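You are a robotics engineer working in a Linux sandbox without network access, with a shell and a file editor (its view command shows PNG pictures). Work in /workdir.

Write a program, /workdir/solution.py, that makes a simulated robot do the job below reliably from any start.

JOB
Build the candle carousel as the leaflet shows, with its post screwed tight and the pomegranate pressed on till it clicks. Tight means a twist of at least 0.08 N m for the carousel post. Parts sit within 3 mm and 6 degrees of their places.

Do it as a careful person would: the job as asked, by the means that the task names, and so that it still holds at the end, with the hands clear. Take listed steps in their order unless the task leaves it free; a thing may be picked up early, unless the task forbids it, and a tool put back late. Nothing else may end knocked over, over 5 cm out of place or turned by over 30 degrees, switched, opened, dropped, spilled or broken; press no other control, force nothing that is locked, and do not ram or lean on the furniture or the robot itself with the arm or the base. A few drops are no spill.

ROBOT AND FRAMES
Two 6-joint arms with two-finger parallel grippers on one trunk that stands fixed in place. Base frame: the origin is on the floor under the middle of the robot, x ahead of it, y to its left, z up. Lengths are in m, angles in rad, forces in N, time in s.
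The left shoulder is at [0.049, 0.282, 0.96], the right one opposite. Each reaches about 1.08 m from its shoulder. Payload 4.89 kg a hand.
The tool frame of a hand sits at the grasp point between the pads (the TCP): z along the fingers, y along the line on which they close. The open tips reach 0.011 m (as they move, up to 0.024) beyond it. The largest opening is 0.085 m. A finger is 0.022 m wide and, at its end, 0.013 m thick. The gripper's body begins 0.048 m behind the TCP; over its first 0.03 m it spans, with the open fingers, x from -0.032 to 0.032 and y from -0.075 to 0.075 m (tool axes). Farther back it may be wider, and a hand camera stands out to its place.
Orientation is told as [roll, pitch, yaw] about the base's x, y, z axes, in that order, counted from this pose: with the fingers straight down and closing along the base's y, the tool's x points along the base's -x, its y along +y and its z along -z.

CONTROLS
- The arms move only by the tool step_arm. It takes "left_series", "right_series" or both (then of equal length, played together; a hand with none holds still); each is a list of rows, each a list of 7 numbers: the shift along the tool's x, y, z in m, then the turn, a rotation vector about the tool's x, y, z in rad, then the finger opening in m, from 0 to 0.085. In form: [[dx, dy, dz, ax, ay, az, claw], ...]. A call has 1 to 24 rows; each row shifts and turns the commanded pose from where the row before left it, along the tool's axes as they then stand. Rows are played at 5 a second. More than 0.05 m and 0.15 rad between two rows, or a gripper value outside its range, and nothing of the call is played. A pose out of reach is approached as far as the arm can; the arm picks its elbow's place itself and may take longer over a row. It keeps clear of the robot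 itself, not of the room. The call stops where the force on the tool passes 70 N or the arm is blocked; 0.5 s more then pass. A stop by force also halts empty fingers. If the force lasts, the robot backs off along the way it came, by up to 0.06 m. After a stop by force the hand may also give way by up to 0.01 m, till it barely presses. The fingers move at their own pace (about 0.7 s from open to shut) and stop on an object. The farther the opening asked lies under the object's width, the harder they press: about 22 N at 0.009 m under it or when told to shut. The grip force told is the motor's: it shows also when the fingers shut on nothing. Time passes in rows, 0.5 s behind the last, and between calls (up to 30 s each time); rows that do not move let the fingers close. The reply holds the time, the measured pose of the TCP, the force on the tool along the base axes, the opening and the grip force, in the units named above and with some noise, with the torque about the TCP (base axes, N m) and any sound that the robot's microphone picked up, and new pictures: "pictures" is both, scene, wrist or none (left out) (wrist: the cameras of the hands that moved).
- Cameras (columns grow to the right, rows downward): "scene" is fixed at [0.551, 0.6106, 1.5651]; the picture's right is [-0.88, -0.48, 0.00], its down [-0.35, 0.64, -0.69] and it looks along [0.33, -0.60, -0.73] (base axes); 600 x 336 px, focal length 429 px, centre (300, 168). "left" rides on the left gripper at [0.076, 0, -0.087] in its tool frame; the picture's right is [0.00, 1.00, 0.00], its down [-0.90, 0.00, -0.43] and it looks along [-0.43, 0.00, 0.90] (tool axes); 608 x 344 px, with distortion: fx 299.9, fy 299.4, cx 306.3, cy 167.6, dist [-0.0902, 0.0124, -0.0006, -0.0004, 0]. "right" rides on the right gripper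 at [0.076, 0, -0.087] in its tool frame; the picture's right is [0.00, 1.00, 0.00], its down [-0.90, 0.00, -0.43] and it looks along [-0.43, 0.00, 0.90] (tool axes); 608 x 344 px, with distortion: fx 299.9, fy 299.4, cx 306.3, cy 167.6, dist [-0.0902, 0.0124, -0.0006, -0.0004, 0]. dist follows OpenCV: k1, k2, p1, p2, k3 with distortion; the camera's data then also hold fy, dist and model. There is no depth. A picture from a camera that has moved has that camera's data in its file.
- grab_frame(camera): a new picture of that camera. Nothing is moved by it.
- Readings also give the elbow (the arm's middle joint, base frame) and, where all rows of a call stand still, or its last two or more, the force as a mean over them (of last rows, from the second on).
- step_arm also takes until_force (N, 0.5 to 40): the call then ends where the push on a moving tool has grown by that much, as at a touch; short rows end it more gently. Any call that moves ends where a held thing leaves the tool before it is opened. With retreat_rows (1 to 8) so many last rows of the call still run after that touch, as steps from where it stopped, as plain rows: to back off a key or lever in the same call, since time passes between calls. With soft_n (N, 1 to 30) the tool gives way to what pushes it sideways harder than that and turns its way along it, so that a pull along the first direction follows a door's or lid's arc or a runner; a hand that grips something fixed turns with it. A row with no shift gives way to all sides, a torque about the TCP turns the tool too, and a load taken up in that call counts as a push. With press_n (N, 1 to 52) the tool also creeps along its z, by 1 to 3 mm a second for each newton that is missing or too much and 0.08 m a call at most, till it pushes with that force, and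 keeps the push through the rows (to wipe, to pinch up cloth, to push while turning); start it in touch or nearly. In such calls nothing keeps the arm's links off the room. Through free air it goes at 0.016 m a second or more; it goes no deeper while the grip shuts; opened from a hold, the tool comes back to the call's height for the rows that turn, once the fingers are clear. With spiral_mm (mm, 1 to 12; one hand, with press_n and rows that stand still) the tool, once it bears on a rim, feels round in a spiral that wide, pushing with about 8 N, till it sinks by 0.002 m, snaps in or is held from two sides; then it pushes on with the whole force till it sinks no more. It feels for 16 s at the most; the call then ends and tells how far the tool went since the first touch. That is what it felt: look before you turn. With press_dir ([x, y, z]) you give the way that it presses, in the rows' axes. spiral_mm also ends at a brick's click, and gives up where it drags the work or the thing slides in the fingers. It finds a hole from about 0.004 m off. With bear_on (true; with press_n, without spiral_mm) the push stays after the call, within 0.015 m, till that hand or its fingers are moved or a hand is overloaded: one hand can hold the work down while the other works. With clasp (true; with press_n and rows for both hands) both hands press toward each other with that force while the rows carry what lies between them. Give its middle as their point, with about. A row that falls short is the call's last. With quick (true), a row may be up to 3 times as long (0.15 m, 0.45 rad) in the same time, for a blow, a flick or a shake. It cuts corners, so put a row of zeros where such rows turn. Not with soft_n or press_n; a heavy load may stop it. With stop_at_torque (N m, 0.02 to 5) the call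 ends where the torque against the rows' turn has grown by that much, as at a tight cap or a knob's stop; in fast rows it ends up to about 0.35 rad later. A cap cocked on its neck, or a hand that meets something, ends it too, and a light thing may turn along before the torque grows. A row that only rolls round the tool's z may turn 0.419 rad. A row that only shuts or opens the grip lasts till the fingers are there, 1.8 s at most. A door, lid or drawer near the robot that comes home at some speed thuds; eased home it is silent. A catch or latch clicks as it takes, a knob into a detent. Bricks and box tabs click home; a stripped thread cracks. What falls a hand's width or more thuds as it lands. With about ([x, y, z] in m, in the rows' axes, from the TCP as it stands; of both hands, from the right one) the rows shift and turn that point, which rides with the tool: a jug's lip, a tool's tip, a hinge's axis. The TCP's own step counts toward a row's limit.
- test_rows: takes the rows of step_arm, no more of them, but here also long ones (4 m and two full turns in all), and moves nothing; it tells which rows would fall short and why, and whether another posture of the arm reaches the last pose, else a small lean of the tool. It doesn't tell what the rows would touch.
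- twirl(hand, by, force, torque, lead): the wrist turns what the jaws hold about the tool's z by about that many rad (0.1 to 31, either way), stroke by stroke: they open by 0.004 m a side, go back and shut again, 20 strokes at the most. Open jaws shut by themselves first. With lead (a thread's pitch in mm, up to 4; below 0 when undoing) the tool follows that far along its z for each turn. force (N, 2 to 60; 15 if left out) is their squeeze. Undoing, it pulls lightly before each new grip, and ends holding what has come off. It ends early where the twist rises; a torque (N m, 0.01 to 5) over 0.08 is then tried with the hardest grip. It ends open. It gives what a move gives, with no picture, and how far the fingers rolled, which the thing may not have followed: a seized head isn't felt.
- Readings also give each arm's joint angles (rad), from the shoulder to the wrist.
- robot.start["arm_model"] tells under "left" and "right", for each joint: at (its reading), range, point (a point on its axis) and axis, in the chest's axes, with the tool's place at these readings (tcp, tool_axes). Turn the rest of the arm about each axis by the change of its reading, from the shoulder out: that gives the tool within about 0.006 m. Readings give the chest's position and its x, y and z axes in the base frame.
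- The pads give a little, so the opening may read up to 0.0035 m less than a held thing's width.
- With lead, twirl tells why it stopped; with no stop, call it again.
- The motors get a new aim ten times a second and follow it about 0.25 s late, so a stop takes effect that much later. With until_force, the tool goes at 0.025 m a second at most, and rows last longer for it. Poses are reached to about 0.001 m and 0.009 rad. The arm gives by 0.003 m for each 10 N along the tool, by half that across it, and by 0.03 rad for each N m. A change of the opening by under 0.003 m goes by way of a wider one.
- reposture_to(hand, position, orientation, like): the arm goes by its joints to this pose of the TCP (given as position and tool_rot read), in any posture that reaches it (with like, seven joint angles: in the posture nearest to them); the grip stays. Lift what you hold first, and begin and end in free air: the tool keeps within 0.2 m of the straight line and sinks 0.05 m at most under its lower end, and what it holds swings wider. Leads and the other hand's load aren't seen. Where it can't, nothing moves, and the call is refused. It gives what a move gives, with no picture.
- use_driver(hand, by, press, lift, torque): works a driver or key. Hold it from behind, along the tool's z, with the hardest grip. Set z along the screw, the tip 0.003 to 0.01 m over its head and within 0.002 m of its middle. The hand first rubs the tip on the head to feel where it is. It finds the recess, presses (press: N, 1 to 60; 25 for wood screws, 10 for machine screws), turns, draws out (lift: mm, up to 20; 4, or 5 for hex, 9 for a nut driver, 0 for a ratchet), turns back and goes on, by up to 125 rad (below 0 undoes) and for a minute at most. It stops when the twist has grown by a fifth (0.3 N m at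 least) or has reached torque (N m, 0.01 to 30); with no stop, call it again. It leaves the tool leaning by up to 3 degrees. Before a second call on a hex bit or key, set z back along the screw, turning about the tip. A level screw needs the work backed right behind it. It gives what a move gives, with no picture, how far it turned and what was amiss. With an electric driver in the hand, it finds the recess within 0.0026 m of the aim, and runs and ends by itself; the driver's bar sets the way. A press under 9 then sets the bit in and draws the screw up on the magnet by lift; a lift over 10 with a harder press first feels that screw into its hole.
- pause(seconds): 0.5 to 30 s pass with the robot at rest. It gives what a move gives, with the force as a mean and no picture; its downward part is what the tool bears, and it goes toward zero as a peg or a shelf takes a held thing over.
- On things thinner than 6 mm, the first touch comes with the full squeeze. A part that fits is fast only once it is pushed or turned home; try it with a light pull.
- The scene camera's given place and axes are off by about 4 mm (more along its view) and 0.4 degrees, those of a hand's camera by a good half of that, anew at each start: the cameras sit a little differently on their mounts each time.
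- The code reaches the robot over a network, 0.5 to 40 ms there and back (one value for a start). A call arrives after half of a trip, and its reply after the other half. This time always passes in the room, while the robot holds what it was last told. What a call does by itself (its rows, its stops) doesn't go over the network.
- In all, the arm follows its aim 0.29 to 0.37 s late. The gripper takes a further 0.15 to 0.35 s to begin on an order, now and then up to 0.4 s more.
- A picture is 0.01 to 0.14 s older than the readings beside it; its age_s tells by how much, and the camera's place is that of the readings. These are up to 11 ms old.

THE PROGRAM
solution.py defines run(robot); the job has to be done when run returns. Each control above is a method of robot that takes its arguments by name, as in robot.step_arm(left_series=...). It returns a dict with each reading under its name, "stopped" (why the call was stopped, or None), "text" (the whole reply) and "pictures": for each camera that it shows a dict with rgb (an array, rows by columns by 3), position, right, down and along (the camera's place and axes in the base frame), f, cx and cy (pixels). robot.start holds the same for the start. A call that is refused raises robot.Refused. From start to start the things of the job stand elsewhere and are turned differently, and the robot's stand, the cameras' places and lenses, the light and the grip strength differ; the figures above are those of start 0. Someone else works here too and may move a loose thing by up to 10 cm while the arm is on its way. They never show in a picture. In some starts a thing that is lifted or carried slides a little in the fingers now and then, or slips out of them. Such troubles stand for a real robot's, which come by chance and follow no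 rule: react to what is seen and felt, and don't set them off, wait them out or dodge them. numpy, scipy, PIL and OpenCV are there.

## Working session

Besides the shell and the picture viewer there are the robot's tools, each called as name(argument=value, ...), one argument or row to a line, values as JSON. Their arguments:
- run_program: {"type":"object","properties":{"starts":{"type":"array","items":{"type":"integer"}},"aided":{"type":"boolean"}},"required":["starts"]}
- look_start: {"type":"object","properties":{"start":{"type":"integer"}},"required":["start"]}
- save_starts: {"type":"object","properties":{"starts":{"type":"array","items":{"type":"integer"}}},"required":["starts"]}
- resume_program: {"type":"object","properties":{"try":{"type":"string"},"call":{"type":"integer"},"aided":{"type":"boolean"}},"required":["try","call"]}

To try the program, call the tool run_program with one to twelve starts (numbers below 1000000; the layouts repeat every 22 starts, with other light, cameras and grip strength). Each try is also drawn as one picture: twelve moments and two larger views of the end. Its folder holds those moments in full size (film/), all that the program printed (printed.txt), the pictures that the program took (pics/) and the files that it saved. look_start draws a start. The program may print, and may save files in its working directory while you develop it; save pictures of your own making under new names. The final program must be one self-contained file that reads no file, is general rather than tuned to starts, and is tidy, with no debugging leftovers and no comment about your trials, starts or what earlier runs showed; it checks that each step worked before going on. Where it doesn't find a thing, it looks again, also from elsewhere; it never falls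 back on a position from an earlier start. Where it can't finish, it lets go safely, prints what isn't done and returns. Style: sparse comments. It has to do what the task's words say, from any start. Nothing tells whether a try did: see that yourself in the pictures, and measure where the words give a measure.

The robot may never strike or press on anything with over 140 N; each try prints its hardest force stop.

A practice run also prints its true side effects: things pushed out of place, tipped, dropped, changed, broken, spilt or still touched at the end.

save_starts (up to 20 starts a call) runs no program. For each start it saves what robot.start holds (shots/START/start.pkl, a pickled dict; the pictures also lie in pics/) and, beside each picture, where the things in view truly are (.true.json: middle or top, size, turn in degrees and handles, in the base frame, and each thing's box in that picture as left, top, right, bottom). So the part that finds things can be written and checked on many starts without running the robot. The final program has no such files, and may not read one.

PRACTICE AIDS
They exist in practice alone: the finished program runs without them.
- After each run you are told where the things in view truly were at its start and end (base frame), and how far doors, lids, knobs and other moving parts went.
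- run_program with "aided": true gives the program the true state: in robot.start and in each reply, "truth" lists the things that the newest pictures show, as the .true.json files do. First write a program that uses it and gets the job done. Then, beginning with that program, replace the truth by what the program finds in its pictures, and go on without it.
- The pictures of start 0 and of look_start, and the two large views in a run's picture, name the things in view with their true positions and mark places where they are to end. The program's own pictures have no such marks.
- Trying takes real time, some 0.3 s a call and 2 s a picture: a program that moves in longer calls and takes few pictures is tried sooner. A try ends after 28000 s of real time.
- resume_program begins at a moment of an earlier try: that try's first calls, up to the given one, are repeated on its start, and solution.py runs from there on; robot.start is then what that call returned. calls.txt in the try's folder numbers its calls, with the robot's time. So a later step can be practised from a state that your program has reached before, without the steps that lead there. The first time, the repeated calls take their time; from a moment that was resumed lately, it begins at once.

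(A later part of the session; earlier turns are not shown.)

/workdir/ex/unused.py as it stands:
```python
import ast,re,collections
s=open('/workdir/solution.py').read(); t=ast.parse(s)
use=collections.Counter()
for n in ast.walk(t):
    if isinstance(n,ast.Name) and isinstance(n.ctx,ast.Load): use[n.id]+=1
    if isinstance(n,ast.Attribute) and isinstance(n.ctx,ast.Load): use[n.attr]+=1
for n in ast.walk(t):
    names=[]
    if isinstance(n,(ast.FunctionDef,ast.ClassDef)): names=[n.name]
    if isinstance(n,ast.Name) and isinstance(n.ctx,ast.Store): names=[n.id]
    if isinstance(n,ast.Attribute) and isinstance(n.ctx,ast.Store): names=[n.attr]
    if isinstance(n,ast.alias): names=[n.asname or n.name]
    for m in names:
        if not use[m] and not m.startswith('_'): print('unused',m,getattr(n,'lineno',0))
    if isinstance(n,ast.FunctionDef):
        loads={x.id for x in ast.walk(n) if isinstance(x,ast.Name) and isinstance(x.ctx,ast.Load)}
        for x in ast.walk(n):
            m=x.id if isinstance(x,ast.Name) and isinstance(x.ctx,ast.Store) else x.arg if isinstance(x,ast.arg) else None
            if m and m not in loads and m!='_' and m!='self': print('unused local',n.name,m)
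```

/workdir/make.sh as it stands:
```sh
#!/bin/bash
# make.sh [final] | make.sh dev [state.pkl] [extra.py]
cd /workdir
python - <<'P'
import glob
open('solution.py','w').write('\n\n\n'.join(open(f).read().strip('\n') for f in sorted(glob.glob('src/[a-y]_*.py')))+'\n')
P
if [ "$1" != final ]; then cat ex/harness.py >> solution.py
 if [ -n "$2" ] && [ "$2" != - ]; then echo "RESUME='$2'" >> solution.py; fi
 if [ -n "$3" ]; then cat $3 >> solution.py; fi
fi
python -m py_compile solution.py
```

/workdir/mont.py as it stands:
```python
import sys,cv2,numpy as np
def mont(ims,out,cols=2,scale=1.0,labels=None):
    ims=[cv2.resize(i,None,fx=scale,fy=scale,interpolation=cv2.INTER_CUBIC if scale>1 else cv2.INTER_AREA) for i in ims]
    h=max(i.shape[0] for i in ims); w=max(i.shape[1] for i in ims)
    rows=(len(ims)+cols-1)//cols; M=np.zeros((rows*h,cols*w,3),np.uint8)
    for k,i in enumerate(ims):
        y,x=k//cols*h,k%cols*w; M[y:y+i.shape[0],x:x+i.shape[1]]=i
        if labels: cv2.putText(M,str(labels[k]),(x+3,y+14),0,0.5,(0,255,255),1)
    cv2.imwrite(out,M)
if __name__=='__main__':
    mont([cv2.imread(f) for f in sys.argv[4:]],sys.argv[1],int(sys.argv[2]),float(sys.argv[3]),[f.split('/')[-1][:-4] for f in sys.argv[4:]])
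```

```bash
cd /workdir; cat src/f_find.py
```

```text
# ---------------------------------------------------------------- finding things

DESK_GUESS = 0.739
MAT_SIZE = np.array([0.155, 0.35])
MAT_HEIGHT = 0.009
DESK = np.array([(-0.185, -0.61), (0.41, 0.42)])
FIXTURE_CLOUD = RACKS.cloud(4 * MM)
HOLDER = pose(0.11 * X)
LEVEL = spread((0.004, 0.004, 1e-5), (1e-5, 1e-5, 0.1))
RNG = np.random.default_rng(1)


def grid(centre, half, step):
    x, y = (c + np.arange(-h, h, step) for c, h in zip(centre, half))
    return np.stack(np.broadcast_arrays(x[:, None], y, centre[2]), -1)


def peaks(score, count, apart):
    top = score >= cv2.dilate(score, np.ones((apart, apart), np.uint8))
    where = np.argwhere(top)
    return where[np.argsort(-score[top])[:count]]


def blobs(view, height, colour, least, most):
    """Rays to the middles of the patches of one colour and size, the largest first."""
    mask = ((view.maps[colour] > 0.5) & view.clear).astype(np.uint8)
    _, _, stats, middles = cv2.connectedComponentsWithStats(mask)
    scale = np.linalg.norm(view.onto(middles, height) - view.eye, axis=1) / view.focal[0] / MM
    area = stats[:, 4] * scale ** 2 * (view.rays(middles) @ view.T[:3, 2]) ** 3
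    return [(min(area[k] / most, 0.5) / scale[k], view.rays(middles[k]))
            for k in range(1, len(area)) if least < area[k] < most and stats[k, 4] > 10]


def discs(view, height, radius, least):
    """Rays to the most nearly round outlines of one radius in a level plane."""
    step = radius / 14
    places = grid(view.onto(view.size * (0.5, 0.4), height), (0.3, 0.42), step)
    pixels = view.project(places)
    seen = cv2.erode(view.shows(pixels).astype(np.uint8), np.ones((5, 5), np.uint8))
    flat = np.log(view.sample(pixels) + 10)
    slope = np.gradient(flat, axis=0) + 1j * np.gradient(flat, axis=1)
    edge = (slope ** 2).sum(-1)
    edge = edge / (np.abs(edge) + 0.003) * seen
    span = np.arange(-int(radius / step) - 3, int(radius / step) + 4)
    offset = span[:, None] + 1j * span
    ring = np.exp(-0.5 * (np.abs(offset) - radius / step) ** 2)
    ring = ring / ring.sum() * np.exp(2j * np.angle(offset))
    score = cv2.filter2D(edge.real, -1, ring.real) + cv2.filter2D(edge.imag, -1, ring.imag)
    return [(score[i, j], unit(places[i, j] - view.eye)) for i, j in peaks(score, 8, 9) if score[i, j] > least]


def colour_score(kind, T, views, greed=0.0):
    """How well the pictures show a part's colours at each of a stack of poses; `greed` rewards covering more."""
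    points, vivid, dark = apply(T, kind.points), np.isin(kind.colours, (RED, GREEN)), kind.colours == DARK
    worth = 2 * (vivid / max(vivid.sum(), 1) + dark / max(dark.sum(), 1)) / len(views)
    total, weight, gain = 0, 2, 0
    for view in views:
        pixels = view.project(points)
        facing = kind.facing[((apply(inv(T), view.eye) - kind.shape.centre) @ SIGHTS.T).argmax(1)] * view.shows(pixels)
        suits, counts = view.suits(kind.colours, pixels), np.minimum(2 * facing, 1) * ~dark
        total, weight = total + dot(counts, suits), weight + counts.sum(1)
        gain = gain + (facing * (suits - 0.5 + 0.3 * dark)) @ worth
    return total / weight + greed * gain


def climb(kind, T, views, doubt):
    """Betters the best of a stack of poses by random steps of about the size of `doubt`."""
    start, score = apply(T, kind.shape.centre), colour_score(kind, T, views, 1)
    for keep, size in zip((40, 30, 20, 15, 10, 8, 6, 5, 4, 3), np.geomspace(1, 0.2, 10)):
        best = np.resize(np.argsort(-score)[:keep], 300)
        T, start = T[best], start[best]
        noise = RNG.normal(0, size, (300, 6)) @ np.linalg.cholesky(doubt).T
        noise[:min(keep, len(score))] = 0
        centre = apply(T, kind.shape.centre)
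        T = pose(centre + noise[:, :3], rot(noise[:, 3:])) @ pose(-centre) @ T
        strayed = np.linalg.norm(centre + noise[:, :3] - start, axis=1)
        score = colour_score(kind, T, views, 1) - 0.03 * (strayed / 0.01) ** 2
    return T[score.argmax()]


class World:
    def __init__(self):
        self.board = None
        self.things = []
        self.last_seen = None

    @property
    def unknown_height(self):
        """How high something may stand that isn't accounted for."""
        return 0.0 if self.all(FOOTS) and self.all(POSTS) else 0.21 if self.built() else 0.17

    def all(self, kind):
        return [thing for thing in self.things if thing.kind is kind]

    @property
    def foot(self):
        return self.all(FOOTS)[0]

    def built(self):
        return [thing for thing in self.things if thing.base]

    def base(self, kind):
        return self.all(kind.joint.base)[0]

    def free_seats(self, kind):
        taken = [thing.seat for thing in self.all(kind) if thing.base]
        return [k for k in range(kind.count) if k not in taken]

    def forget(self, thing):
        self.things.remove(thing)
        self.last_seen = np.r_[thing.centre[:2], self.board[2, 3]]

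    def cover(self, *without):
        return [(BOARD, self.board)] + [(t.shape, t.T) for t in self.things if t not in without]

    def floor(self, points):
        on_mat = (np.abs(apply(inv(self.board), points)[..., :2]) < MAT_SIZE + 2 * MM).all(-1)
        height = self.board[2, 3] - MAT_HEIGHT * ~on_mat
        for foot in self.all(FOOTS):
            height = np.where(np.linalg.norm(points[..., :2] - foot.T[:2, 3], axis=-1) < 0.077, foot.T[2, 3], height)
        return height

    def inward(self, points, margin):
        """The shifts that take points to a margin within the desk's edges."""
        local = apply(inv(self.board), points)[..., :2]
        return (np.clip(local, DESK[0] + margin, DESK[1] - margin) - local) @ self.board[:3, :2].T

    def on_desk(self, point):
        return not self.inward(point, -0.025).any()

    def find_board(self, views):
        step = 0.006
        places = grid((0.8, 0, DESK_GUESS), (0.6, 0.8), step)
        total, count = 0, 1e-3
        for view in views:
            pixels = view.project(places)
            total = total + view.shows(pixels) * (view.suits(MAT, pixels) - view.suits(WOOD, pixels))
            count = count + view.shows(pixels)
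        plan, best = total / count, (0, None)
        for yaw in np.radians(np.arange(-88, 90, 2)):
            local = grid((0, 0, 0.002), (0.42, 0.42), step) @ rot(yaw * Z)
            outside = (np.abs(local[..., :2]) - MAT_SIZE).max(-1)
            mask = np.where(outside < 0, 0.3 + 0.7 * (outside > -0.03), -1.0 * (outside < 0.03))
            racks = (np.abs(np.abs(local[..., 1]) - 0.182) < 0.011) & (np.abs(local[..., 0] + 0.04) < 0.08)
            mask[racks] = -2
            score = cv2.filter2D(plan, -1, mask / np.abs(mask).sum(), borderType=cv2.BORDER_CONSTANT)
            if score.max() > best[0]:
                best = score.max(), pose(places.reshape(-1, 3)[score.argmax()], rot(yaw * Z))
        if best[0] < 0.2:
            return False
        T, share, _ = fit(BOARD, best[1], views, (), spread(0.02, (1e-4, 1e-4, 0.05)), (12, 8, 5, 3, 2))
        if share > 0.3:
            self.board = T
        return share > 0.3

    def find_leaflet(self, views):
        face = np.array([(0.45 * h, y, h) for h in (0.008, 0.03, 0.06) for y in np.linspace(-0.2, 0.2, 21)])
        beside = np.array([(-0.01, y, 0) for y in np.linspace(-0.22, 0.22, 21)]
                          + [(x, s * y, 0) for x in (0, 0.01, 0.02) for y in (0.22, 0.23, 0.24) for s in (1, -1)])
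        T = self.board @ pose(grid((0.2, 0, -MAT_HEIGHT), (0.06, 0.25), 0.005).reshape(-1, 3))
        score = 0
        for view in views:
            for points, sign in ((face, -1), (beside, 1)):
                pixels = view.project(apply(T, points))
                score = score + (sign * view.shows(pixels) * (view.suits(WOOD, pixels) - 0.5)).sum(1)
        T, share, _ = fit(LEAFLET, T[score.argmax()], views, (), spread((0.01, 0.01, 1e-4), (1e-4, 1e-4, 0.04)))
        self.things = [t for t in self.things if t.kind is not LEAFLETS] + [Thing(LEAFLETS, T)]
        return share > 0.2

    def explained(self, view, ray, by_foot):
        """Whether a ray meets a known thing; the foot, on which others may lie, counts only with `by_foot`."""
        fan = unit(ray + 0.012 * np.array([X, -X, Y, -Y, 0 * X]))
        cover = [(thing.shape, thing.T) for thing in self.things if by_foot or thing.kind is not FOOTS]
        return view.covered(fan, np.full(5, np.inf), cover).sum() > 1

    def spot(self, view, ray):
        return view.eye + ray * (self.board[2, 3] + 0.012 - view.eye[2]) / min(ray[2], -1e-3)

    def oddities(self, view):
        """Places on the desk where a picture shows red or green that nothing known accounts for."""
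        rays = [ray for colour in (RED, GREEN) for _, ray in blobs(view, self.board[2, 3], colour, 20, 3000)]
        spots = [self.spot(view, ray) for ray in rays if not self.explained(view, ray, False)]
        return list(filter(self.on_desk, spots))

    def guess(self, kind, view, ray, by_patch, views, odd):
        """The pose, usual or `odd`, in which a part on this ray would show its colours best."""
        count, level, ground = 1600 if odd else 400, kind is FOOTS, self.floor(self.spot(view, ray))
        if kind is TEALIGHTS and not by_patch:
            return pose(view.eye + ray * (ground + 0.022 - view.eye[2]) / ray[2], OVERHAND)
        R = rot(RNG.uniform(0, 7, (count, 1)) * Z) @ rot(RNG.normal(0, 0.06 * (not level), (count, 3)))
        R = R @ RNG.choice(kind.lies if odd else kind.rests, count)
        if odd and not level:
            R[::2] = Rotation.random(count // 2, RNG).as_matrix()
        if by_patch:
            mark = R @ kind.points[kind.colours == kind.patch[0]].mean(0)
        else:
            mark = R @ kind.shape.centre + R[:, :, 2] * R[:, 2:, 2] * kind.disc[1] / 2
        lowest = (R[:, 2] @ kind.shape.corners[::3].T).min(1)
        height = ground + mark[:, 2] - lowest + RNG.choice((0, 0, 0, 0, 0.005, 0.012, 0.016), count) * (not level)
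        T = pose(view.eye + ray * ((height - view.eye[2]) / ray[2])[:, None] - mark, R)
        return climb(kind, T, views, LEVEL if level else spread(0.003, 0.15) * (1 if by_patch else 0.2))

    def rested(self, kind, T):
        """The nearest pose in which a round part lies still on the mat or the desk."""
        rests = kind.lies[:, :, 2] @ rot(-np.arctan2(T[1, 2], T[0, 2]) * Z)
        R = align(T[:3, 2], rests[(rests @ T[:3, 2]).argmax()]) @ T[:3, :3]
        centre = apply(T, kind.shape.centre)
        centre[2] = self.floor(centre) - ((kind.shape.corners - kind.shape.centre) @ R[2]).min()
        return pose(centre - R @ kind.shape.centre, R)

    def test(self, kind, T, views, without=()):
        """Fits a part near a pose; its merit tells how well the pictures bear it out."""
        def attempt(T, doubt, reaches, favour=1.0):
            T, share, count = fit(kind.shape, T, views, self.cover(*without), doubt, reaches)
            points = apply(T, kind.cloud)
            favour /= 1 + 5 * np.mean(points[:, 2] < self.floor(points) - 0.005)
            return favour * share * count * colour_score(kind, T[None], views, 1)[0], T, share, count

        first, doubt = T, LEVEL if kind is FOOTS else spread(0.005, 0.15)
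        tried = [attempt(T, doubt, (6, 5, 4, 3, 2, 2))]
        for twins in kind.twins:
            T = tried[0][1] @ twins
            tried.append(attempt(T[colour_score(kind, T, views, 1).argmax()], doubt, (3, 2, 2)))
        if kind not in (FOOTS, VANES):
            for start in (first, *(T for _, T, _, _ in tried)):
                tried.append(attempt(self.rested(kind, start), LEVEL, (6, 4, 3, 2), 1.4))
        _, T, share, count = max(tried, key=itemgetter(0))
        lowest = apply(T, kind.shape.corners)[:, 2].min() - self.board[2, 3] + MAT_HEIGHT
        buried = np.mean(RACKS.distance(apply(inv(self.board) @ T, kind.cloud)) < 0) > (0.07 if kind is HUBS else 0.27)
        merit = share * colour_score(kind, T[None], views)[0] / kind.par * ramp(count, 8, 20)
        return Thing(kind, T, merit * (-0.006 < lowest < 0.2 and not buried))

    def missing(self, kind):
        return kind.count - len(self.all(kind))

    def lacking(self):
        return [kind for kind in (FOOTS, *STEPS) if self.missing(kind)]

    def admit(self, thing):
        if thing.merit > 0.55 and self.missing(thing.kind):
            if all(np.linalg.norm(thing.centre - t.centre) > 0.012 for t in self.things):
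                self.things.append(thing)

    def places(self, kind):
        """The holder and the free seats in which a part may stand."""
        bases = [base for base in self.all(kind.joint and kind.joint.base) if base.base or base.kind is FOOTS]
        seats = [base.T @ kind.joint.seats[k] for base in bases for k in self.free_seats(kind)]
        return [self.board @ HOLDER, *(raised(T, THREAD) for T in seats)] if kind is POSTS else seats

    def search(self, kinds, views, thorough):
        """Adds the missing parts that the pictures show; if `thorough`, also those upturned or on top of others."""
        seeds, level = [], self.board[2, 3] + 0.012
        for kind in filter(self.missing, kinds):
            for T in self.places(kind):
                if colour_score(kind, T[None], views)[0] > 0.35:
                    self.admit(self.test(kind, T, views))
        for view, kind in itertools.product(views, filter(self.missing, kinds)):
            if kind.patch:
                seeds += [(*seed, view, kind, True) for seed in blobs(view, level, *kind.patch)]
            if kind.disc and (thorough or not kind.patch):
                seeds += [(*seed, view, kind, False) for seed in discs(view, level + 0.003, kind.disc[0], 0.25)]
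            if kind is HUBS and thorough:
                seeds += [(*seed, view, kind, False) for seed in discs(view, level + 0.035, kind.disc[0], 0.45)]
        examined = []
        for strength, ray, view, kind, by_patch in sorted(seeds, key=lambda seed: (not seed[4], -seed[0])):
            spot = self.spot(view, ray)
            if not self.missing(kind) or sum(k is kind and np.linalg.norm(spot - s) < 0.015 for k, s in examined) > 2:
                continue
            faint = not (by_patch or thorough and strength > 0.45)
            if not self.on_desk(spot) or (kind is not FOOTS and self.explained(view, ray, faint)):
                continue
            seeing = [v for v in views if v.inside(v.project(spot), -20)]
            seeing = sorted(seeing, key=lambda v: np.linalg.norm(v.eye - spot) * (v is not view))[:4]
            rivals = [k for k in (TEALIGHTS, FINIALS) if by_patch and kind.patch[0] == RED] or [kind]
            best = Thing(kind, None)
            for odd in (False, True):
                for rival in rivals if best.merit < 0.85 else ():
                    T = self.guess(rival, view, ray, by_patch, seeing, odd)
                    if colour_score(rival, T[None], seeing)[0] > 0.45:
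                        thing = self.test(rival, T, seeing)
                        best = thing if thing.merit > best.merit + 0.1 * odd else best
            self.admit(best)
            examined.append((kind, spot))

    def search_all(self, views, thorough=False):
        for kinds in ([FOOTS], [POSTS], [VANES], [TEALIGHTS, FINIALS], [HUBS]):
            self.search(kinds, views, thorough)

    def move(self, thing, T):
        """Notes a new pose; what sits on the thing goes along."""
        change, thing.T = T @ inv(thing.T), T
        for other in self.things:
            if other.base is thing:
                self.move(other, change @ other.T)

    def claim(self, thing):
        """Notes a loose part as seated if it lies in one of its seats already; tells whether it does."""
        kind, trial = thing.kind, copy.copy(thing)
        trial.base, trial.fast = self.base(kind), kind is not POSTS
        for number in self.free_seats(kind):
            trial.seat = number
            if offset(kind, trial.seated(), thing.T) < 0.7 * kind.joint.slack:
                thing.base, thing.seat, thing.fast = trial.base, number, trial.fast
        return thing.base is not None

    def exposed(self, thing, view):
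        """The share of a thing that a picture ought to show."""
        points = apply(thing.T, thing.kind.points)
        rays, distance = unit(points - view.eye), np.linalg.norm(points - view.eye, axis=1)
        return np.mean(view.shows(view.project(points)) & ~view.covered(rays, distance, self.cover(thing)[1:]))

    def refit(self, thing, views):
        """Brings a loose thing's pose up to date, or forgets the thing if it isn't there."""
        found = self.test(thing.kind, thing.T, views, [thing])
        if found.merit > 0.45:
            thing.T = found.T
        else:
            self.forget(thing)
        return found.merit > 0.45

    def update(self, view, wanted):
        """Checks the wanted thing and its neighbours against a picture; tells whether all are as they were."""
        same = True
        for thing in [t for t in self.things if t.kind in STEPS and t.base is None and t.held is None]:
            before = thing.T
            if thing is wanted or (np.linalg.norm(thing.centre - view.eye) < 0.3 and self.exposed(thing, view) > 0.8
                                   and colour_score(thing.kind, thing.T[None], [view])[0] < 0.6):
                same &= self.refit(thing, [view]) and offset(thing.kind, before, thing.T) < 0.004
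        self.search_all([view])
        return same

    def wound(self, hub, views):
        """The seated hub's pose, turned to where the pictures show its slots and its vanes."""
        T, away = hub.seated() @ SPINS, np.pi - np.abs(circle(len(SPINS)) - np.pi)
        slots = np.tile(colour_score(HUBS, T, views, 1).reshape(6, -1).mean(0), 6)
        score = slots + 0.15 * np.exp(-(away / 0.1) ** 2) + 0.15 * (away < np.pi / 6)
        for vane in (thing for thing in self.all(VANES) if thing.base):
            score += colour_score(VANES, T @ VANES.joint.seats[vane.seat] @ DROOP, views)
        return T[score.argmax()]

    def track(self, base, views):
        """Brings the pose of the foot, the post or the hub up to date; tells whether the pictures showed it."""
        if base.kind is HUBS:
            start, doubt = self.wound(base, views), spread((0.003, 0.003, 0.0003), (0.015, 0.015, 0.08))
        else:
            start, doubt = base.seated() if base.base else base.T, LEVEL
        T, share, count = fit(base.shape, start, views, self.cover(base), doubt, (7, 5, 3, 2, 2))
        quality = min(share / base.kind.par, 1)
        seen = quality > 0.7 and quality * count > 14
        if seen:
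            self.move(base, T)
        return seen

    def sits(self, thing, view):
        """Whether a picture shows a part in its seat."""
        for hub in (other for other in (thing, thing.base) if other.kind is HUBS):
            self.track(hub, [view])
        seat, centre = thing.seated(), thing.shape.centre
        T, share, _ = fit(thing.shape, seat, [view], self.cover(thing), spread(0.002, 0.06))
        slack = thing.kind.joint.slack * max(1, np.linalg.norm(thing.centre - view.eye) / 0.2)
        near = np.linalg.norm(apply(T, centre) - apply(seat, centre)) < slack
        return share > 0.6 * thing.kind.par and near and between(T[:3, 2], seat[:3, 2]) < 0.14
```

```bash
cd /workdir; ./make.sh final; awk 'length>120' solution.py; python ex/unused.py; grep -n "#" solution.py | cut -c1-140; wc -l solution.py; cp solution.py old/solution33.py; cp -r src old/src33
```

```text
unused run 1877
22:# ---------------------------------------------------------------- poses
110:# ---------------------------------------------------------------- shapes (given in mm)
241:# ---------------------------------------------------------------- the robot's hand and the parts
307:# ---------------------------------------------------------------- grips, seats and sorts of parts
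496:# ---------------------------------------------------------------- pictures
694:# ---------------------------------------------------------------- finding things
1058:# ---------------------------------------------------------------- arms
1254:# ---------------------------------------------------------------- planning
1411:        # A hand that leans far leaves the part less to topple, but may have to let go of it in the air.
1445:        # The fingers must meet a steep face or a raised edge; up a slope they would only pin the part.
1466:# ---------------------------------------------------------------- the job
1491:    # ---- getting about
1528:    # ---- finding the parts
1581:    # ---- taking a part
1674:    # ---- putting it in its place
1749:            # The rim tells what the camera hardly can: how low the part hangs.
1811:    # ---- the whole
1885 solution.py
```

run_program(
  starts=[127,128,129,130,131,132,133,134,135,136,137,138],
)

```text
start 127: the program ran to its end; ended at 749 s after 269 calls; force stops 0; side effects: none; picture: runs/033_start127/film.png
truly, at the start (base frame, m): red tealight middle [0.808, 0.144, 0.751], turned -16.0 degrees; red tealight middle [0.816, 0.328, 0.751], turned -8.0 degrees; red tealight middle [0.662, -0.099, 0.751], turned 173.0 degrees; red tealight middle [0.95, -0.325, 0.747], turned 143.0 degrees; slotted wooden hub middle [0.73, 0.154, 0.748], turned -106.0 degrees; melon vane middle [0.694, 0.328, 0.748], turned 19.0 degrees; melon vane middle [0.92, 0.377, 0.743], turned -141.0 degrees; melon vane middle [0.81, 0.246, 0.759], turned 90.0 degrees; melon vane middle [0.745, -0.305, 0.746], turned -149.0 degrees; melon vane middle [0.745, -0.186, 0.759], turned -90.0 degrees; melon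 vane middle [0.823, -0.165, 0.757], turned 72.0 degrees; carousel post middle [0.895, 0.03, 0.817], turned 0.0 degrees; pomegranate finial middle [0.842, -0.313, 0.765], turned -74.0 degrees; marble carousel foot middle [0.73, 0.03, 0.753], turned -90.0 degrees; carousel board middle [0.785, 0.03, 0.746], turned -90.0 degrees
truly, at the end (base frame, m): red tealight middle [0.766, 0.066, 0.769], turned 3.0 degrees; red tealight middle [0.765, -0.006, 0.769], turned -52.0 degrees; red tealight middle [0.694, 0.067, 0.769], turned -154.0 degrees; red tealight middle [0.693, -0.004, 0.769], turned -169.0 degrees; slotted wooden hub middle [0.73, 0.031, 0.891], turned -115.0 degrees; melon vane middle [0.781, 0.034, 0.903], turned 5.0 degrees; melon vane middle [0.706, -0.015, 0.903], turned -117.0 degrees; melon vane middle [0.753, 0.077, 0.903], turned 65.0 degrees; melon vane middle [0.701, 0.073, 0.903], turned 125.0 degrees; melon vane middle [0.758, -0.012, 0.903], turned -55.0 degrees; melon vane middle [0.678, 0.027, 0.903], turned -175.0 degrees; carousel post middle [0.729, 0.031, 0.835], turned -2.0 degrees; pomegranate finial middle [0.729, 0.031, 0.929], turned -43.0 degrees
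The carousel is built.

start 128: the program ran to its end; ended at 751 s after 276 calls; force stops 0; side effects: none; picture: runs/033_start128/film.png
truly, at the start (base frame, m): red tealight middle [0.777, 0.165, 0.751], turned -52.0 degrees; red tealight middle [0.874, -0.045, 0.751], turned 81.0 degrees; red tealight middle [0.698, -0.089, 0.751], turned 72.0 degrees; red tealight middle [0.709, -0.264, 0.751], turned 34.0 degrees; slotted wooden hub middle [0.892, 0.102, 0.748], turned -15.0 degrees; melon vane middle [0.745, 0.343, 0.748], turned -156.0 degrees; melon vane middle [0.652, 0.162, 0.748], turned -100.0 degrees; melon vane middle [0.971, 0.357, 0.741], turned -130.0 degrees; melon vane middle [0.648, -0.177, 0.749], turned -4.0 degrees; melon vane middle [0.991, -0.239, 0.739], turned 123.0 degrees; melon vane middle [0.861, -0.168, 0.748], turned 51.0 degrees; carousel post middle [0.895, 0.03, 0.817], turned 0.0 degrees; pomegranate finial middle [0.83, -0.268, 0.765], turned -48.0 degrees; marble carousel foot middle [0.73, 0.03, 0.753], turned -90.0 degrees; carousel board middle [0.785, 0.03, 0.746], turned -90.0 degrees
truly, at the end (base frame, m): red tealight middle [0.767, -0.007, 0.769], turned 26.0 degrees; red tealight middle [0.693, 0.065, 0.769], turned 117.0 degrees; red tealight middle [0.765, 0.066, 0.769], turned 112.0 degrees; red tealight middle [0.693, -0.006, 0.769], turned 86.0 degrees; slotted wooden hub middle [0.73, 0.03, 0.891], turned 22.0 degrees; melon vane middle [0.738, 0.081, 0.903], turned 82.0 degrees; melon vane middle [0.69, 0.062, 0.903], turned 142.0 degrees; melon vane middle [0.778, 0.048, 0.903], turned 22.0 degrees; melon vane middle [0.77, -0.002, 0.903], turned -38.0 degrees; melon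 vane middle [0.723, -0.021, 0.903], turned -98.0 degrees; melon vane middle [0.682, 0.011, 0.903], turned -158.0 degrees; carousel post middle [0.73, 0.03, 0.835], turned 19.0 degrees; pomegranate finial middle [0.73, 0.03, 0.929], turned -31.0 degrees
The carousel is built.

start 129: the program ran to its end; ended at 760 s after 265 calls; force stops 0; side effects: none; picture: runs/033_start129/film.png
truly, at the start (base frame, m): red tealight middle [0.674, 0.275, 0.751], turned 33.0 degrees; red tealight middle [0.931, 0.198, 0.751], turned 118.0 degrees; red tealight middle [0.811, -0.353, 0.751], turned 176.0 degrees; red tealight middle [0.95, -0.323, 0.748], turned 51.0 degrees; slotted wooden hub middle [0.95, 0.305, 0.746], turned -133.0 degrees; melon vane middle [0.814, 0.27, 0.748], turned 98.0 degrees; melon vane middle [0.85, -0.087, 0.748], turned -97.0 degrees; melon vane middle [0.746, 0.101, 0.748], turned -176.0 degrees; melon vane middle [0.68, -0.236, 0.759], turned -90.0 degrees; melon vane middle [0.706, -0.32, 0.748], turned 178.0 degrees; melon vane middle [0.814, -0.247, 0.754], turned 62.0 degrees; carousel post middle [0.895, -0.02, 0.817], turned 0.0 degrees; pomegranate finial middle [0.632, -0.163, 0.765], turned 139.0 degrees; marble carousel foot middle [0.73, -0.02, 0.753], turned -90.0 degrees; carousel board middle [0.785, -0.02, 0.746], turned -90.0 degrees
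truly, at the end (base frame, m): red tealight middle [0.767, 0.015, 0.769], turned 39.0 degrees; red tealight middle [0.693, 0.016, 0.769], turned 118.0 degrees; red tealight middle [0.765, -0.056, 0.769], turned -169.0 degrees; red tealight middle [0.693, -0.056, 0.769], turned 86.0 degrees; slotted wooden hub middle [0.73, -0.02, 0.891], turned -157.0 degrees; melon vane middle [0.77, -0.051, 0.903], turned -37.0 degrees; melon vane middle [0.689, 0.012, 0.903], turned 143.0 degrees; melon vane middle [0.723, -0.071, 0.903], turned -97.0 degrees; melon vane middle [0.777, 0.0, 0.903], turned 23.0 degrees; melon vane middle [0.736, 0.031, 0.903], turned 83.0 degrees; melon vane middle [0.682, -0.04, 0.903], turned -157.0 degrees; carousel post middle [0.73, -0.02, 0.835], turned 6.0 degrees; pomegranate finial middle [0.73, -0.02, 0.929], turned 123.0 degrees
The carousel is built.

start 130: the program ran to its end; ended at 726 s after 268 calls; force stops 0; side effects: none; picture: runs/033_start130/film.png
truly, at the start (base frame, m): red tealight middle [0.89, 0.228, 0.751], turned 4.0 degrees; red tealight middle [0.711, 0.241, 0.751], turned 66.0 degrees; red tealight middle [0.899, -0.06, 0.751], turned -1.0 degrees; red tealight middle [0.696, -0.296, 0.751], turned 139.0 degrees; slotted wooden hub middle [0.987, 0.277, 0.739], turned 74.0 degrees; melon vane middle [0.625, 0.123, 0.743], turned 52.0 degrees; melon vane middle [0.909, 0.344, 0.743], turned -111.0 degrees; melon vane middle [0.853, 0.104, 0.748], turned -165.0 degrees; melon vane middle [0.8, -0.363, 0.743], turned 14.0 degrees; melon vane middle [0.907, -0.195, 0.748], turned 146.0 degrees; melon vane middle [0.81, -0.236, 0.759], turned -90.0 degrees; carousel post middle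 [0.895, -0.02, 0.817], turned 0.0 degrees; pomegranate finial middle [0.617, 0.042, 0.756], turned -94.0 degrees; marble carousel foot middle [0.73, -0.02, 0.753], turned -90.0 degrees; carousel board middle [0.785, -0.02, 0.746], turned -90.0 degrees
truly, at the end (base frame, m): red tealight middle [0.768, 0.016, 0.769], turned -42.0 degrees; red tealight middle [0.694, 0.017, 0.769], turned 33.0 degrees; red tealight middle [0.693, -0.054, 0.769], turned -99.0 degrees; red tealight middle [0.766, -0.056, 0.769], turned 150.0 degrees; slotted wooden hub middle [0.73, -0.02, 0.891], turned 58.0 degrees; melon vane middle [0.678, -0.017, 0.903], turned 178.0 degrees; melon vane middle [0.781, -0.022, 0.903], turned -2.0 degrees; melon vane middle [0.757, 0.024, 0.903], turned 58.0 degrees; melon vane middle [0.707, 0.026, 0.903], turned 118.0 degrees; melon vane middle [0.702, -0.063, 0.903], turned -122.0 degrees; melon vane middle [0.753, -0.065, 0.903], turned -62.0 degrees; carousel post middle [0.73, -0.02, 0.835], turned 16.0 degrees; pomegranate finial middle [0.73, -0.02, 0.929], turned -135.0 degrees
a vane slipped out of the fingers
The carousel is built.

start 131: the program ran to its end; ended at 773 s after 279 calls; force stops 0; side effects: none; picture: runs/033_start131/film.png
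truly, at the start (base frame, m): red tealight middle [0.562, 0.262, 0.748], turned -12.0 degrees; red tealight middle [0.549, -0.078, 0.751], turned 125.0 degrees; red tealight middle [0.918, -0.101, 0.751], turned 128.0 degrees; red tealight middle [0.858, -0.058, 0.751], turned -152.0 degrees; slotted wooden hub middle [0.695, 0.315, 0.739], turned -131.0 degrees; melon vane middle [0.47, 0.119, 0.748], turned -82.0 degrees; melon vane middle [0.565, 0.065, 0.759], turned 135.0 degrees; melon vane middle [0.611, 0.111, 0.759], turned 135.0 degrees; melon vane middle [0.977, -0.25, 0.748], turned -133.0 degrees; melon vane middle [0.85, -0.309, 0.748], turned -12.0 degrees; melon vane middle [0.916, -0.196, 0.759], turned -45.0 degrees; carousel post middle [0.824, 0.018, 0.817], turned 45.0 degrees; pomegranate finial middle [0.794, -0.021, 0.765], turned -178.0 degrees; marble carousel foot middle [0.707, -0.099, 0.753], turned -45.0 degrees; carousel leaflet middle [0.933, 0.163, 0.863], turned -45.0 degrees; carousel board middle [0.746, -0.06, 0.746], turned -45.0 degrees
truly, at the end (base frame, m): red tealight middle [0.757, -0.099, 0.769], turned 65.0 degrees; red tealight middle [0.707, -0.15, 0.769], turned 121.0 degrees; red tealight middle [0.706, -0.048, 0.769], turned 72.0 degrees; red tealight middle [0.656, -0.099, 0.769], turned -164.0 degrees; slotted wooden hub middle [0.707, -0.099, 0.891], turned -158.0 degrees; melon vane middle [0.747, -0.131, 0.903], turned -38.0 degrees; melon vane middle [0.666, -0.067, 0.903], turned 142.0 degrees; melon vane middle [0.699, -0.15, 0.903], turned -98.0 degrees; melon vane middle [0.714, -0.048, 0.903], turned 82.0 degrees; melon vane middle [0.754, -0.08, 0.903], turned 22.0 degrees; melon vane middle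 [0.659, -0.118, 0.903], turned -158.0 degrees; carousel post middle [0.707, -0.099, 0.835], turned 43.0 degrees; pomegranate finial middle [0.707, -0.099, 0.929], turned 32.0 degrees
The carousel is built.

start 132: the program ran to its end; ended at 747 s after 270 calls; force stops 0; side effects: none; picture: runs/033_start132/film.png
truly, at the start (base frame, m): red tealight middle [0.936, 0.156, 0.751], turned 103.0 degrees; red tealight middle [0.881, 0.261, 0.751], turned 13.0 degrees; red tealight middle [0.883, -0.153, 0.751], turned 9.0 degrees; red tealight middle [0.843, -0.327, 0.751], turned 16.0 degrees; slotted wooden hub middle [0.908, 0.068, 0.748], turned 21.0 degrees; melon vane middle [0.708, 0.122, 0.748], turned -76.0 degrees; melon vane middle [0.748, 0.231, 0.748], turned -46.0 degrees; melon vane middle [1.035, 0.288, 0.739], turned 114.0 degrees; melon vane middle [0.967, -0.292, 0.743], turned 172.0 degrees; melon vane middle [0.743, -0.346, 0.748], turned 21.0 degrees; melon vane middle [0.965, -0.212, 0.743], turned 169.0 degrees; carousel post middle [0.945, -0.02, 0.817], turned 0.0 degrees; pomegranate finial middle [0.801, 0.099, 0.765], turned -85.0 degrees; marble carousel foot middle [0.78, -0.02, 0.753], turned -90.0 degrees
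truly, at the end (base frame, m): red tealight middle [0.743, 0.016, 0.769], turned 101.0 degrees; red tealight middle [0.816, 0.016, 0.769], turned -79.0 degrees; red tealight middle [0.743, -0.056, 0.769], turned -15.0 degrees; red tealight middle [0.815, -0.056, 0.769], turned 113.0 degrees; slotted wooden hub middle [0.779, -0.02, 0.891], turned 28.0 degrees; melon vane middle [0.736, 0.008, 0.903], turned 148.0 degrees; melon vane middle [0.777, -0.071, 0.903], turned -92.0 degrees; melon vane middle [0.825, 0.003, 0.903], turned 26.0 degrees; melon vane middle [0.823, -0.047, 0.903], turned -32.0 degrees; melon vane middle [0.781, 0.032, 0.903], turned 88.0 degrees; melon vane middle [0.734, -0.044, 0.903], turned -152.0 degrees; carousel post middle [0.779, -0.02, 0.835], turned -3.0 degrees; pomegranate finial middle [0.779, -0.02, 0.929], turned -24.0 degrees
The carousel is built.

start 133: the program ran to its end; ended at 751 s after 274 calls; force stops 0; side effects: none; picture: runs/033_start133/film.png
truly, at the start (base frame, m): red tealight middle [0.902, 0.375, 0.751], turned -27.0 degrees; red tealight middle [0.837, 0.339, 0.751], turned 58.0 degrees; red tealight middle [0.668, -0.226, 0.751], turned 129.0 degrees; red tealight middle [0.753, -0.099, 0.751], turned 67.0 degrees; slotted wooden hub middle [0.914, 0.132, 0.748], turned -85.0 degrees; melon vane middle [0.921, 0.214, 0.745], turned -2.0 degrees; melon vane middle [0.728, 0.149, 0.748], turned -2.0 degrees; melon vane middle [0.81, 0.246, 0.759], turned 90.0 degrees; melon vane middle [0.642, -0.112, 0.755], turned -62.0 degrees; melon vane middle [0.745, -0.186, 0.759], turned -90.0 degrees; melon vane middle [0.775, -0.292, 0.748], turned -23.0 degrees; carousel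 post middle [0.895, 0.03, 0.817], turned 0.0 degrees; pomegranate finial middle [0.899, -0.141, 0.765], turned 80.0 degrees; marble carousel foot middle [0.73, 0.03, 0.753], turned -90.0 degrees; carousel board middle [0.785, 0.03, 0.746], turned -90.0 degrees
truly, at the end (base frame, m): red tealight middle [0.766, -0.006, 0.769], turned -122.0 degrees; red tealight middle [0.766, 0.066, 0.769], turned 64.0 degrees; red tealight middle [0.694, -0.005, 0.769], turned -180.0 degrees; red tealight middle [0.695, 0.067, 0.769], turned 124.0 degrees; slotted wooden hub middle [0.73, 0.03, 0.891], turned -78.0 degrees; melon vane middle [0.779, 0.015, 0.903], turned -18.0 degrees; melon vane middle [0.681, 0.047, 0.903], turned 162.0 degrees; melon vane middle [0.691, -0.004, 0.903], turned -138.0 degrees; melon vane middle [0.74, -0.02, 0.903], turned -78.0 degrees; melon vane middle [0.769, 0.064, 0.903], turned 42.0 degrees; melon vane middle [0.719, 0.081, 0.903], turned 102.0 degrees; carousel post middle [0.73, 0.03, 0.835], turned 9.0 degrees; pomegranate finial middle [0.73, 0.03, 0.929], turned 104.0 degrees
The carousel is built.

start 134: the program ran to its end; ended at 729 s after 262 calls; force stops 0; side effects: none; picture: runs/033_start134/film.png
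truly, at the start (base frame, m): red tealight middle [0.881, 0.095, 0.751], turned -161.0 degrees; red tealight middle [0.761, -0.085, 0.751], turned 165.0 degrees; red tealight middle [0.919, -0.161, 0.751], turned 174.0 degrees; red tealight middle [0.807, -0.301, 0.751], turned 175.0 degrees; slotted wooden hub middle [0.774, 0.347, 0.748], turned -52.0 degrees; melon vane middle [0.612, 0.17, 0.741], turned 65.0 degrees; melon vane middle [0.954, 0.353, 0.744], turned -41.0 degrees; melon vane middle [0.732, 0.158, 0.748], turned 11.0 degrees; melon vane middle [0.729, -0.277, 0.748], turned 92.0 degrees; melon vane middle [0.679, -0.184, 0.748], turned -29.0 degrees; melon vane middle [0.894, -0.068, 0.748], turned 163.0 degrees; carousel post middle [0.895, 0.03, 0.817], turned 0.0 degrees; pomegranate finial middle [0.648, -0.076, 0.765], turned 73.0 degrees; marble carousel foot middle [0.73, 0.03, 0.753], turned -90.0 degrees; carousel board middle [0.785, 0.03, 0.746], turned -90.0 degrees
truly, at the end (base frame, m): red tealight middle [0.693, 0.066, 0.769], turned -124.0 degrees; red tealight middle [0.693, -0.006, 0.769], turned -178.0 degrees; red tealight middle [0.766, -0.006, 0.769], turned -102.0 degrees; red tealight middle [0.765, 0.066, 0.769], turned -91.0 degrees; slotted wooden hub middle [0.73, 0.03, 0.891], turned -65.0 degrees; melon vane middle [0.759, 0.072, 0.903], turned 55.0 degrees; melon vane middle [0.781, 0.024, 0.903], turned -7.0 degrees; melon vane middle [0.678, 0.035, 0.903], turned 175.0 degrees; melon vane middle [0.708, 0.077, 0.903], turned 116.0 degrees; melon vane middle [0.7, -0.012, 0.903], turned -124.0 degrees; melon vane middle [0.752, -0.016, 0.903], turned -64.0 degrees; carousel post middle [0.73, 0.03, 0.835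], turned -6.0 degrees; pomegranate finial middle [0.73, 0.03, 0.929], turned -75.0 degrees
The carousel is built.

start 135: the program ran to its end; ended at 809 s after 296 calls; force stops 0; side effects: none; picture: runs/033_start135/film.png
truly, at the start (base frame, m): red tealight middle [0.711, 0.162, 0.751], turned 103.0 degrees; red tealight middle [0.787, 0.178, 0.751], turned -37.0 degrees; red tealight middle [0.808, -0.118, 0.751], turned 27.0 degrees; red tealight middle [0.834, -0.212, 0.751], turned -154.0 degrees; slotted wooden hub middle [0.893, -0.046, 0.748], turned 110.0 degrees; melon vane middle [0.678, 0.348, 0.748], turned -57.0 degrees; melon vane middle [0.791, 0.281, 0.748], turned 148.0 degrees; melon vane middle [0.917, 0.346, 0.746], turned -7.0 degrees; melon vane middle [0.637, -0.151, 0.748], turned -103.0 degrees; melon vane middle [0.913, -0.25, 0.743], turned 174.0 degrees; melon vane middle [0.842, -0.336, 0.743], turned 125.0 degrees; carousel post middle [0.895, 0.03, 0.817], turned 0.0 degrees; pomegranate finial middle [0.775, -0.173, 0.765], turned -97.0 degrees; marble carousel foot middle [0.73, 0.03, 0.753], turned -90.0 degrees; carousel board middle [0.785, 0.03, 0.746], turned -90.0 degrees
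truly, at the end (base frame, m): red tealight middle [0.766, 0.067, 0.769], turned 171.0 degrees; red tealight middle [0.766, -0.005, 0.769], turned 55.0 degrees; red tealight middle [0.694, -0.006, 0.769], turned -28.0 degrees; red tealight middle [0.694, 0.067, 0.769], turned -162.0 degrees; slotted wooden hub middle [0.729, 0.03, 0.891], turned 130.0 degrees; melon vane middle [0.762, -0.01, 0.903], turned -50.0 degrees; melon vane middle [0.748, 0.078, 0.903], turned 70.0 degrees; melon vane middle [0.698, 0.07, 0.903], turned 129.0 degrees; melon vane middle [0.679, 0.022, 0.903], turned -170.0 degrees; melon vane middle [0.711, -0.018, 0.903], turned -110.0 degrees; melon vane middle [0.78, 0.038, 0.903], turned 10.0 degrees; carousel post middle [0.73, 0.03, 0.835], turned -3.0 degrees; pomegranate finial middle [0.73, 0.03, 0.929], turned -83.0 degrees
The carousel is built.

start 136: the program ran to its end; ended at 817 s after 317 calls; force stops 0; side effects: none; picture: runs/033_start136/film.png
truly, at the start (base frame, m): red tealight middle [0.905, 0.291, 0.747], turned 88.0 degrees; red tealight middle [0.813, 0.244, 0.751], turned 99.0 degrees; red tealight middle [0.947, -0.413, 0.749], turned 17.0 degrees; red tealight middle [0.882, -0.313, 0.751], turned 33.0 degrees; slotted wooden hub middle [0.862, -0.005, 0.748], turned 16.0 degrees; melon vane middle [0.651, 0.172, 0.746], turned -157.0 degrees; melon vane middle [0.917, 0.136, 0.747], turned 23.0 degrees; melon vane middle [0.81, 0.146, 0.759], turned 90.0 degrees; melon vane middle [0.642, -0.269, 0.743], turned -44.0 degrees; melon vane middle [0.893, -0.198, 0.748], turned 74.0 degrees; melon vane middle [0.759, -0.403, 0.743], turned 38.0 degrees; carousel post middle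 [0.895, -0.07, 0.817], turned 0.0 degrees; pomegranate finial middle [0.873, -0.118, 0.765], turned -103.0 degrees; marble carousel foot middle [0.73, -0.07, 0.753], turned -90.0 degrees; carousel board middle [0.785, -0.07, 0.746], turned -90.0 degrees
truly, at the end (base frame, m): red tealight middle [0.766, -0.034, 0.769], turned -93.0 degrees; red tealight middle [0.695, -0.034, 0.769], turned 13.0 degrees; red tealight middle [0.765, -0.106, 0.769], turned 92.0 degrees; red tealight middle [0.692, -0.106, 0.769], turned 39.0 degrees; slotted wooden hub middle [0.73, -0.07, 0.891], turned 8.0 degrees; melon vane middle [0.698, -0.029, 0.903], turned 128.0 degrees; melon vane middle [0.71, -0.118, 0.903], turned -112.0 degrees; melon vane middle [0.748, -0.022, 0.903], turned 69.0 degrees; melon vane middle [0.761, -0.111, 0.903], turned -52.0 degrees; melon vane middle [0.679, -0.077, 0.903], turned -172.0 degrees; melon vane middle [0.781, -0.063, 0.903], turned 8.0 degrees; carousel post middle [0.73, -0.07, 0.835], turned 4.0 degrees; pomegranate finial middle [0.73, -0.07, 0.929], turned -175.0 degrees
The carousel is built.

start 137: the program ran to its end; ended at 818 s after 302 calls; force stops 0; side effects: none; picture: runs/033_start137/film.png
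truly, at the start (base frame, m): red tealight middle [0.702, 0.34, 0.751], turned 91.0 degrees; red tealight middle [0.946, 0.378, 0.749], turned 58.0 degrees; red tealight middle [0.838, 0.015, 0.751], turned 180.0 degrees; red tealight middle [0.884, -0.27, 0.751], turned 45.0 degrees; slotted wooden hub middle [0.916, 0.156, 0.748], turned 145.0 degrees; melon vane middle [0.657, 0.172, 0.748], turned -150.0 degrees; melon vane middle [0.824, 0.373, 0.743], turned -66.0 degrees; melon vane middle [0.868, 0.247, 0.748], turned 176.0 degrees; melon vane middle [0.68, -0.186, 0.759], turned -90.0 degrees; melon vane middle [0.729, -0.285, 0.748], turned -105.0 degrees; melon vane middle [0.738, -0.095, 0.748], turned 173.0 degrees; carousel post middle [0.895, 0.03, 0.817], turned 0.0 degrees; pomegranate finial middle [0.818, -0.094, 0.765], turned 165.0 degrees; marble carousel foot middle [0.73, 0.03, 0.753], turned -90.0 degrees; carousel board middle [0.785, 0.03, 0.746], turned -90.0 degrees
truly, at the end (base frame, m): red tealight middle [0.766, 0.066, 0.769], turned 76.0 degrees; red tealight middle [0.764, -0.006, 0.769], turned 141.0 degrees; red tealight middle [0.694, 0.066, 0.769], turned -166.0 degrees; red tealight middle [0.694, -0.006, 0.769], turned 39.0 degrees; slotted wooden hub middle [0.729, 0.03, 0.891], turned 150.0 degrees; melon vane middle [0.773, 0.004, 0.903], turned -30.0 degrees; melon vane middle [0.73, 0.082, 0.903], turned 90.0 degrees; melon vane middle [0.774, 0.055, 0.903], turned 30.0 degrees; melon vane middle [0.728, -0.021, 0.903], turned -90.0 degrees; melon vane middle [0.684, 0.005, 0.903], turned -150.0 degrees; melon vane middle [0.685, 0.057, 0.903], turned 150.0 degrees; carousel post middle [0.729, 0.03, 0.835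], turned 2.0 degrees; pomegranate finial middle [0.729, 0.03, 0.929], turned 85.0 degrees
the fingers met something on their way to a vane
The carousel is built.

start 138: the program ran to its end; ended at 731 s after 267 calls; force stops 0; side effects: none; picture: runs/033_start138/film.png
truly, at the start (base frame, m): red tealight middle [0.801, 0.366, 0.751], turned -148.0 degrees; red tealight middle [0.885, 0.396, 0.746], turned 9.0 degrees; red tealight middle [0.817, -0.21, 0.751], turned 12.0 degrees; red tealight middle [0.874, -0.016, 0.751], turned -92.0 degrees; slotted wooden hub middle [0.863, 0.091, 0.748], turned -10.0 degrees; melon vane middle [0.662, 0.163, 0.752], turned 17.0 degrees; melon vane middle [0.723, 0.328, 0.748], turned -8.0 degrees; melon vane middle [0.841, 0.259, 0.748], turned -17.0 degrees; melon vane middle [0.797, -0.275, 0.748], turned 5.0 degrees; melon vane middle [0.642, -0.162, 0.743], turned -65.0 degrees; melon vane middle [0.738, -0.1, 0.748], turned -173.0 degrees; carousel post middle [0.895, 0.03, 0.817], turned 0.0 degrees; pomegranate finial middle [1.028, -0.268, 0.756], turned -40.0 degrees; marble carousel foot middle [0.73, 0.03, 0.753], turned -90.0 degrees; carousel board middle [0.785, 0.03, 0.746], turned -90.0 degrees
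truly, at the end (base frame, m): red tealight middle [0.767, 0.066, 0.769], turned -152.0 degrees; red tealight middle [0.694, 0.066, 0.769], turned -75.0 degrees; red tealight middle [0.766, -0.006, 0.769], turned -36.0 degrees; red tealight middle [0.694, -0.006, 0.769], turned -74.0 degrees; slotted wooden hub middle [0.73, 0.03, 0.891], turned -4.0 degrees; melon vane middle [0.76, 0.072, 0.903], turned 56.0 degrees; melon vane middle [0.7, -0.012, 0.903], turned -125.0 degrees; melon vane middle [0.709, 0.077, 0.903], turned 115.0 degrees; melon vane middle [0.782, 0.026, 0.903], turned -4.0 degrees; melon vane middle [0.752, -0.017, 0.903], turned -65.0 degrees; melon vane middle [0.679, 0.034, 0.903], turned 176.0 degrees; carousel post middle [0.73, 0.03, 0.835], turned 3.0 degrees; pomegranate finial middle [0.73, 0.03, 0.929], turned -48.0 degrees
a vane slipped out of the fingers
The carousel is built.
```

```bash
cd /workdir; ls runs/033_start137 runs/033_start137/film; cat runs/033_start137/printed.txt; python - <<'E'
import cv2,glob
from mont import mont
ims=[];labs=[]
for s in range(127,139):
    f=sorted(glob.glob(f'runs/033_start{s}/film/*'))
    im=cv2.imread(f'runs/033_start{s}/film.png'); ims.append(im[620:980,:640]); labs.append(s)
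mont(ims,'v.png',3,0.8,labs)
E
```

```text
runs/033_start137:
calls.txt
film
film.png
pics
printed.txt
solution.py

runs/033_start137/film:
00_0s.png
01_30s.png
02_76s.png
03_100s.png
04_204s.png
05_268s.png
06_315s.png
07_392s.png
08_463s.png
09_575s.png
10_673s.png
11_818s.png
the fingers met something on their way to a vane
The carousel is built.
```

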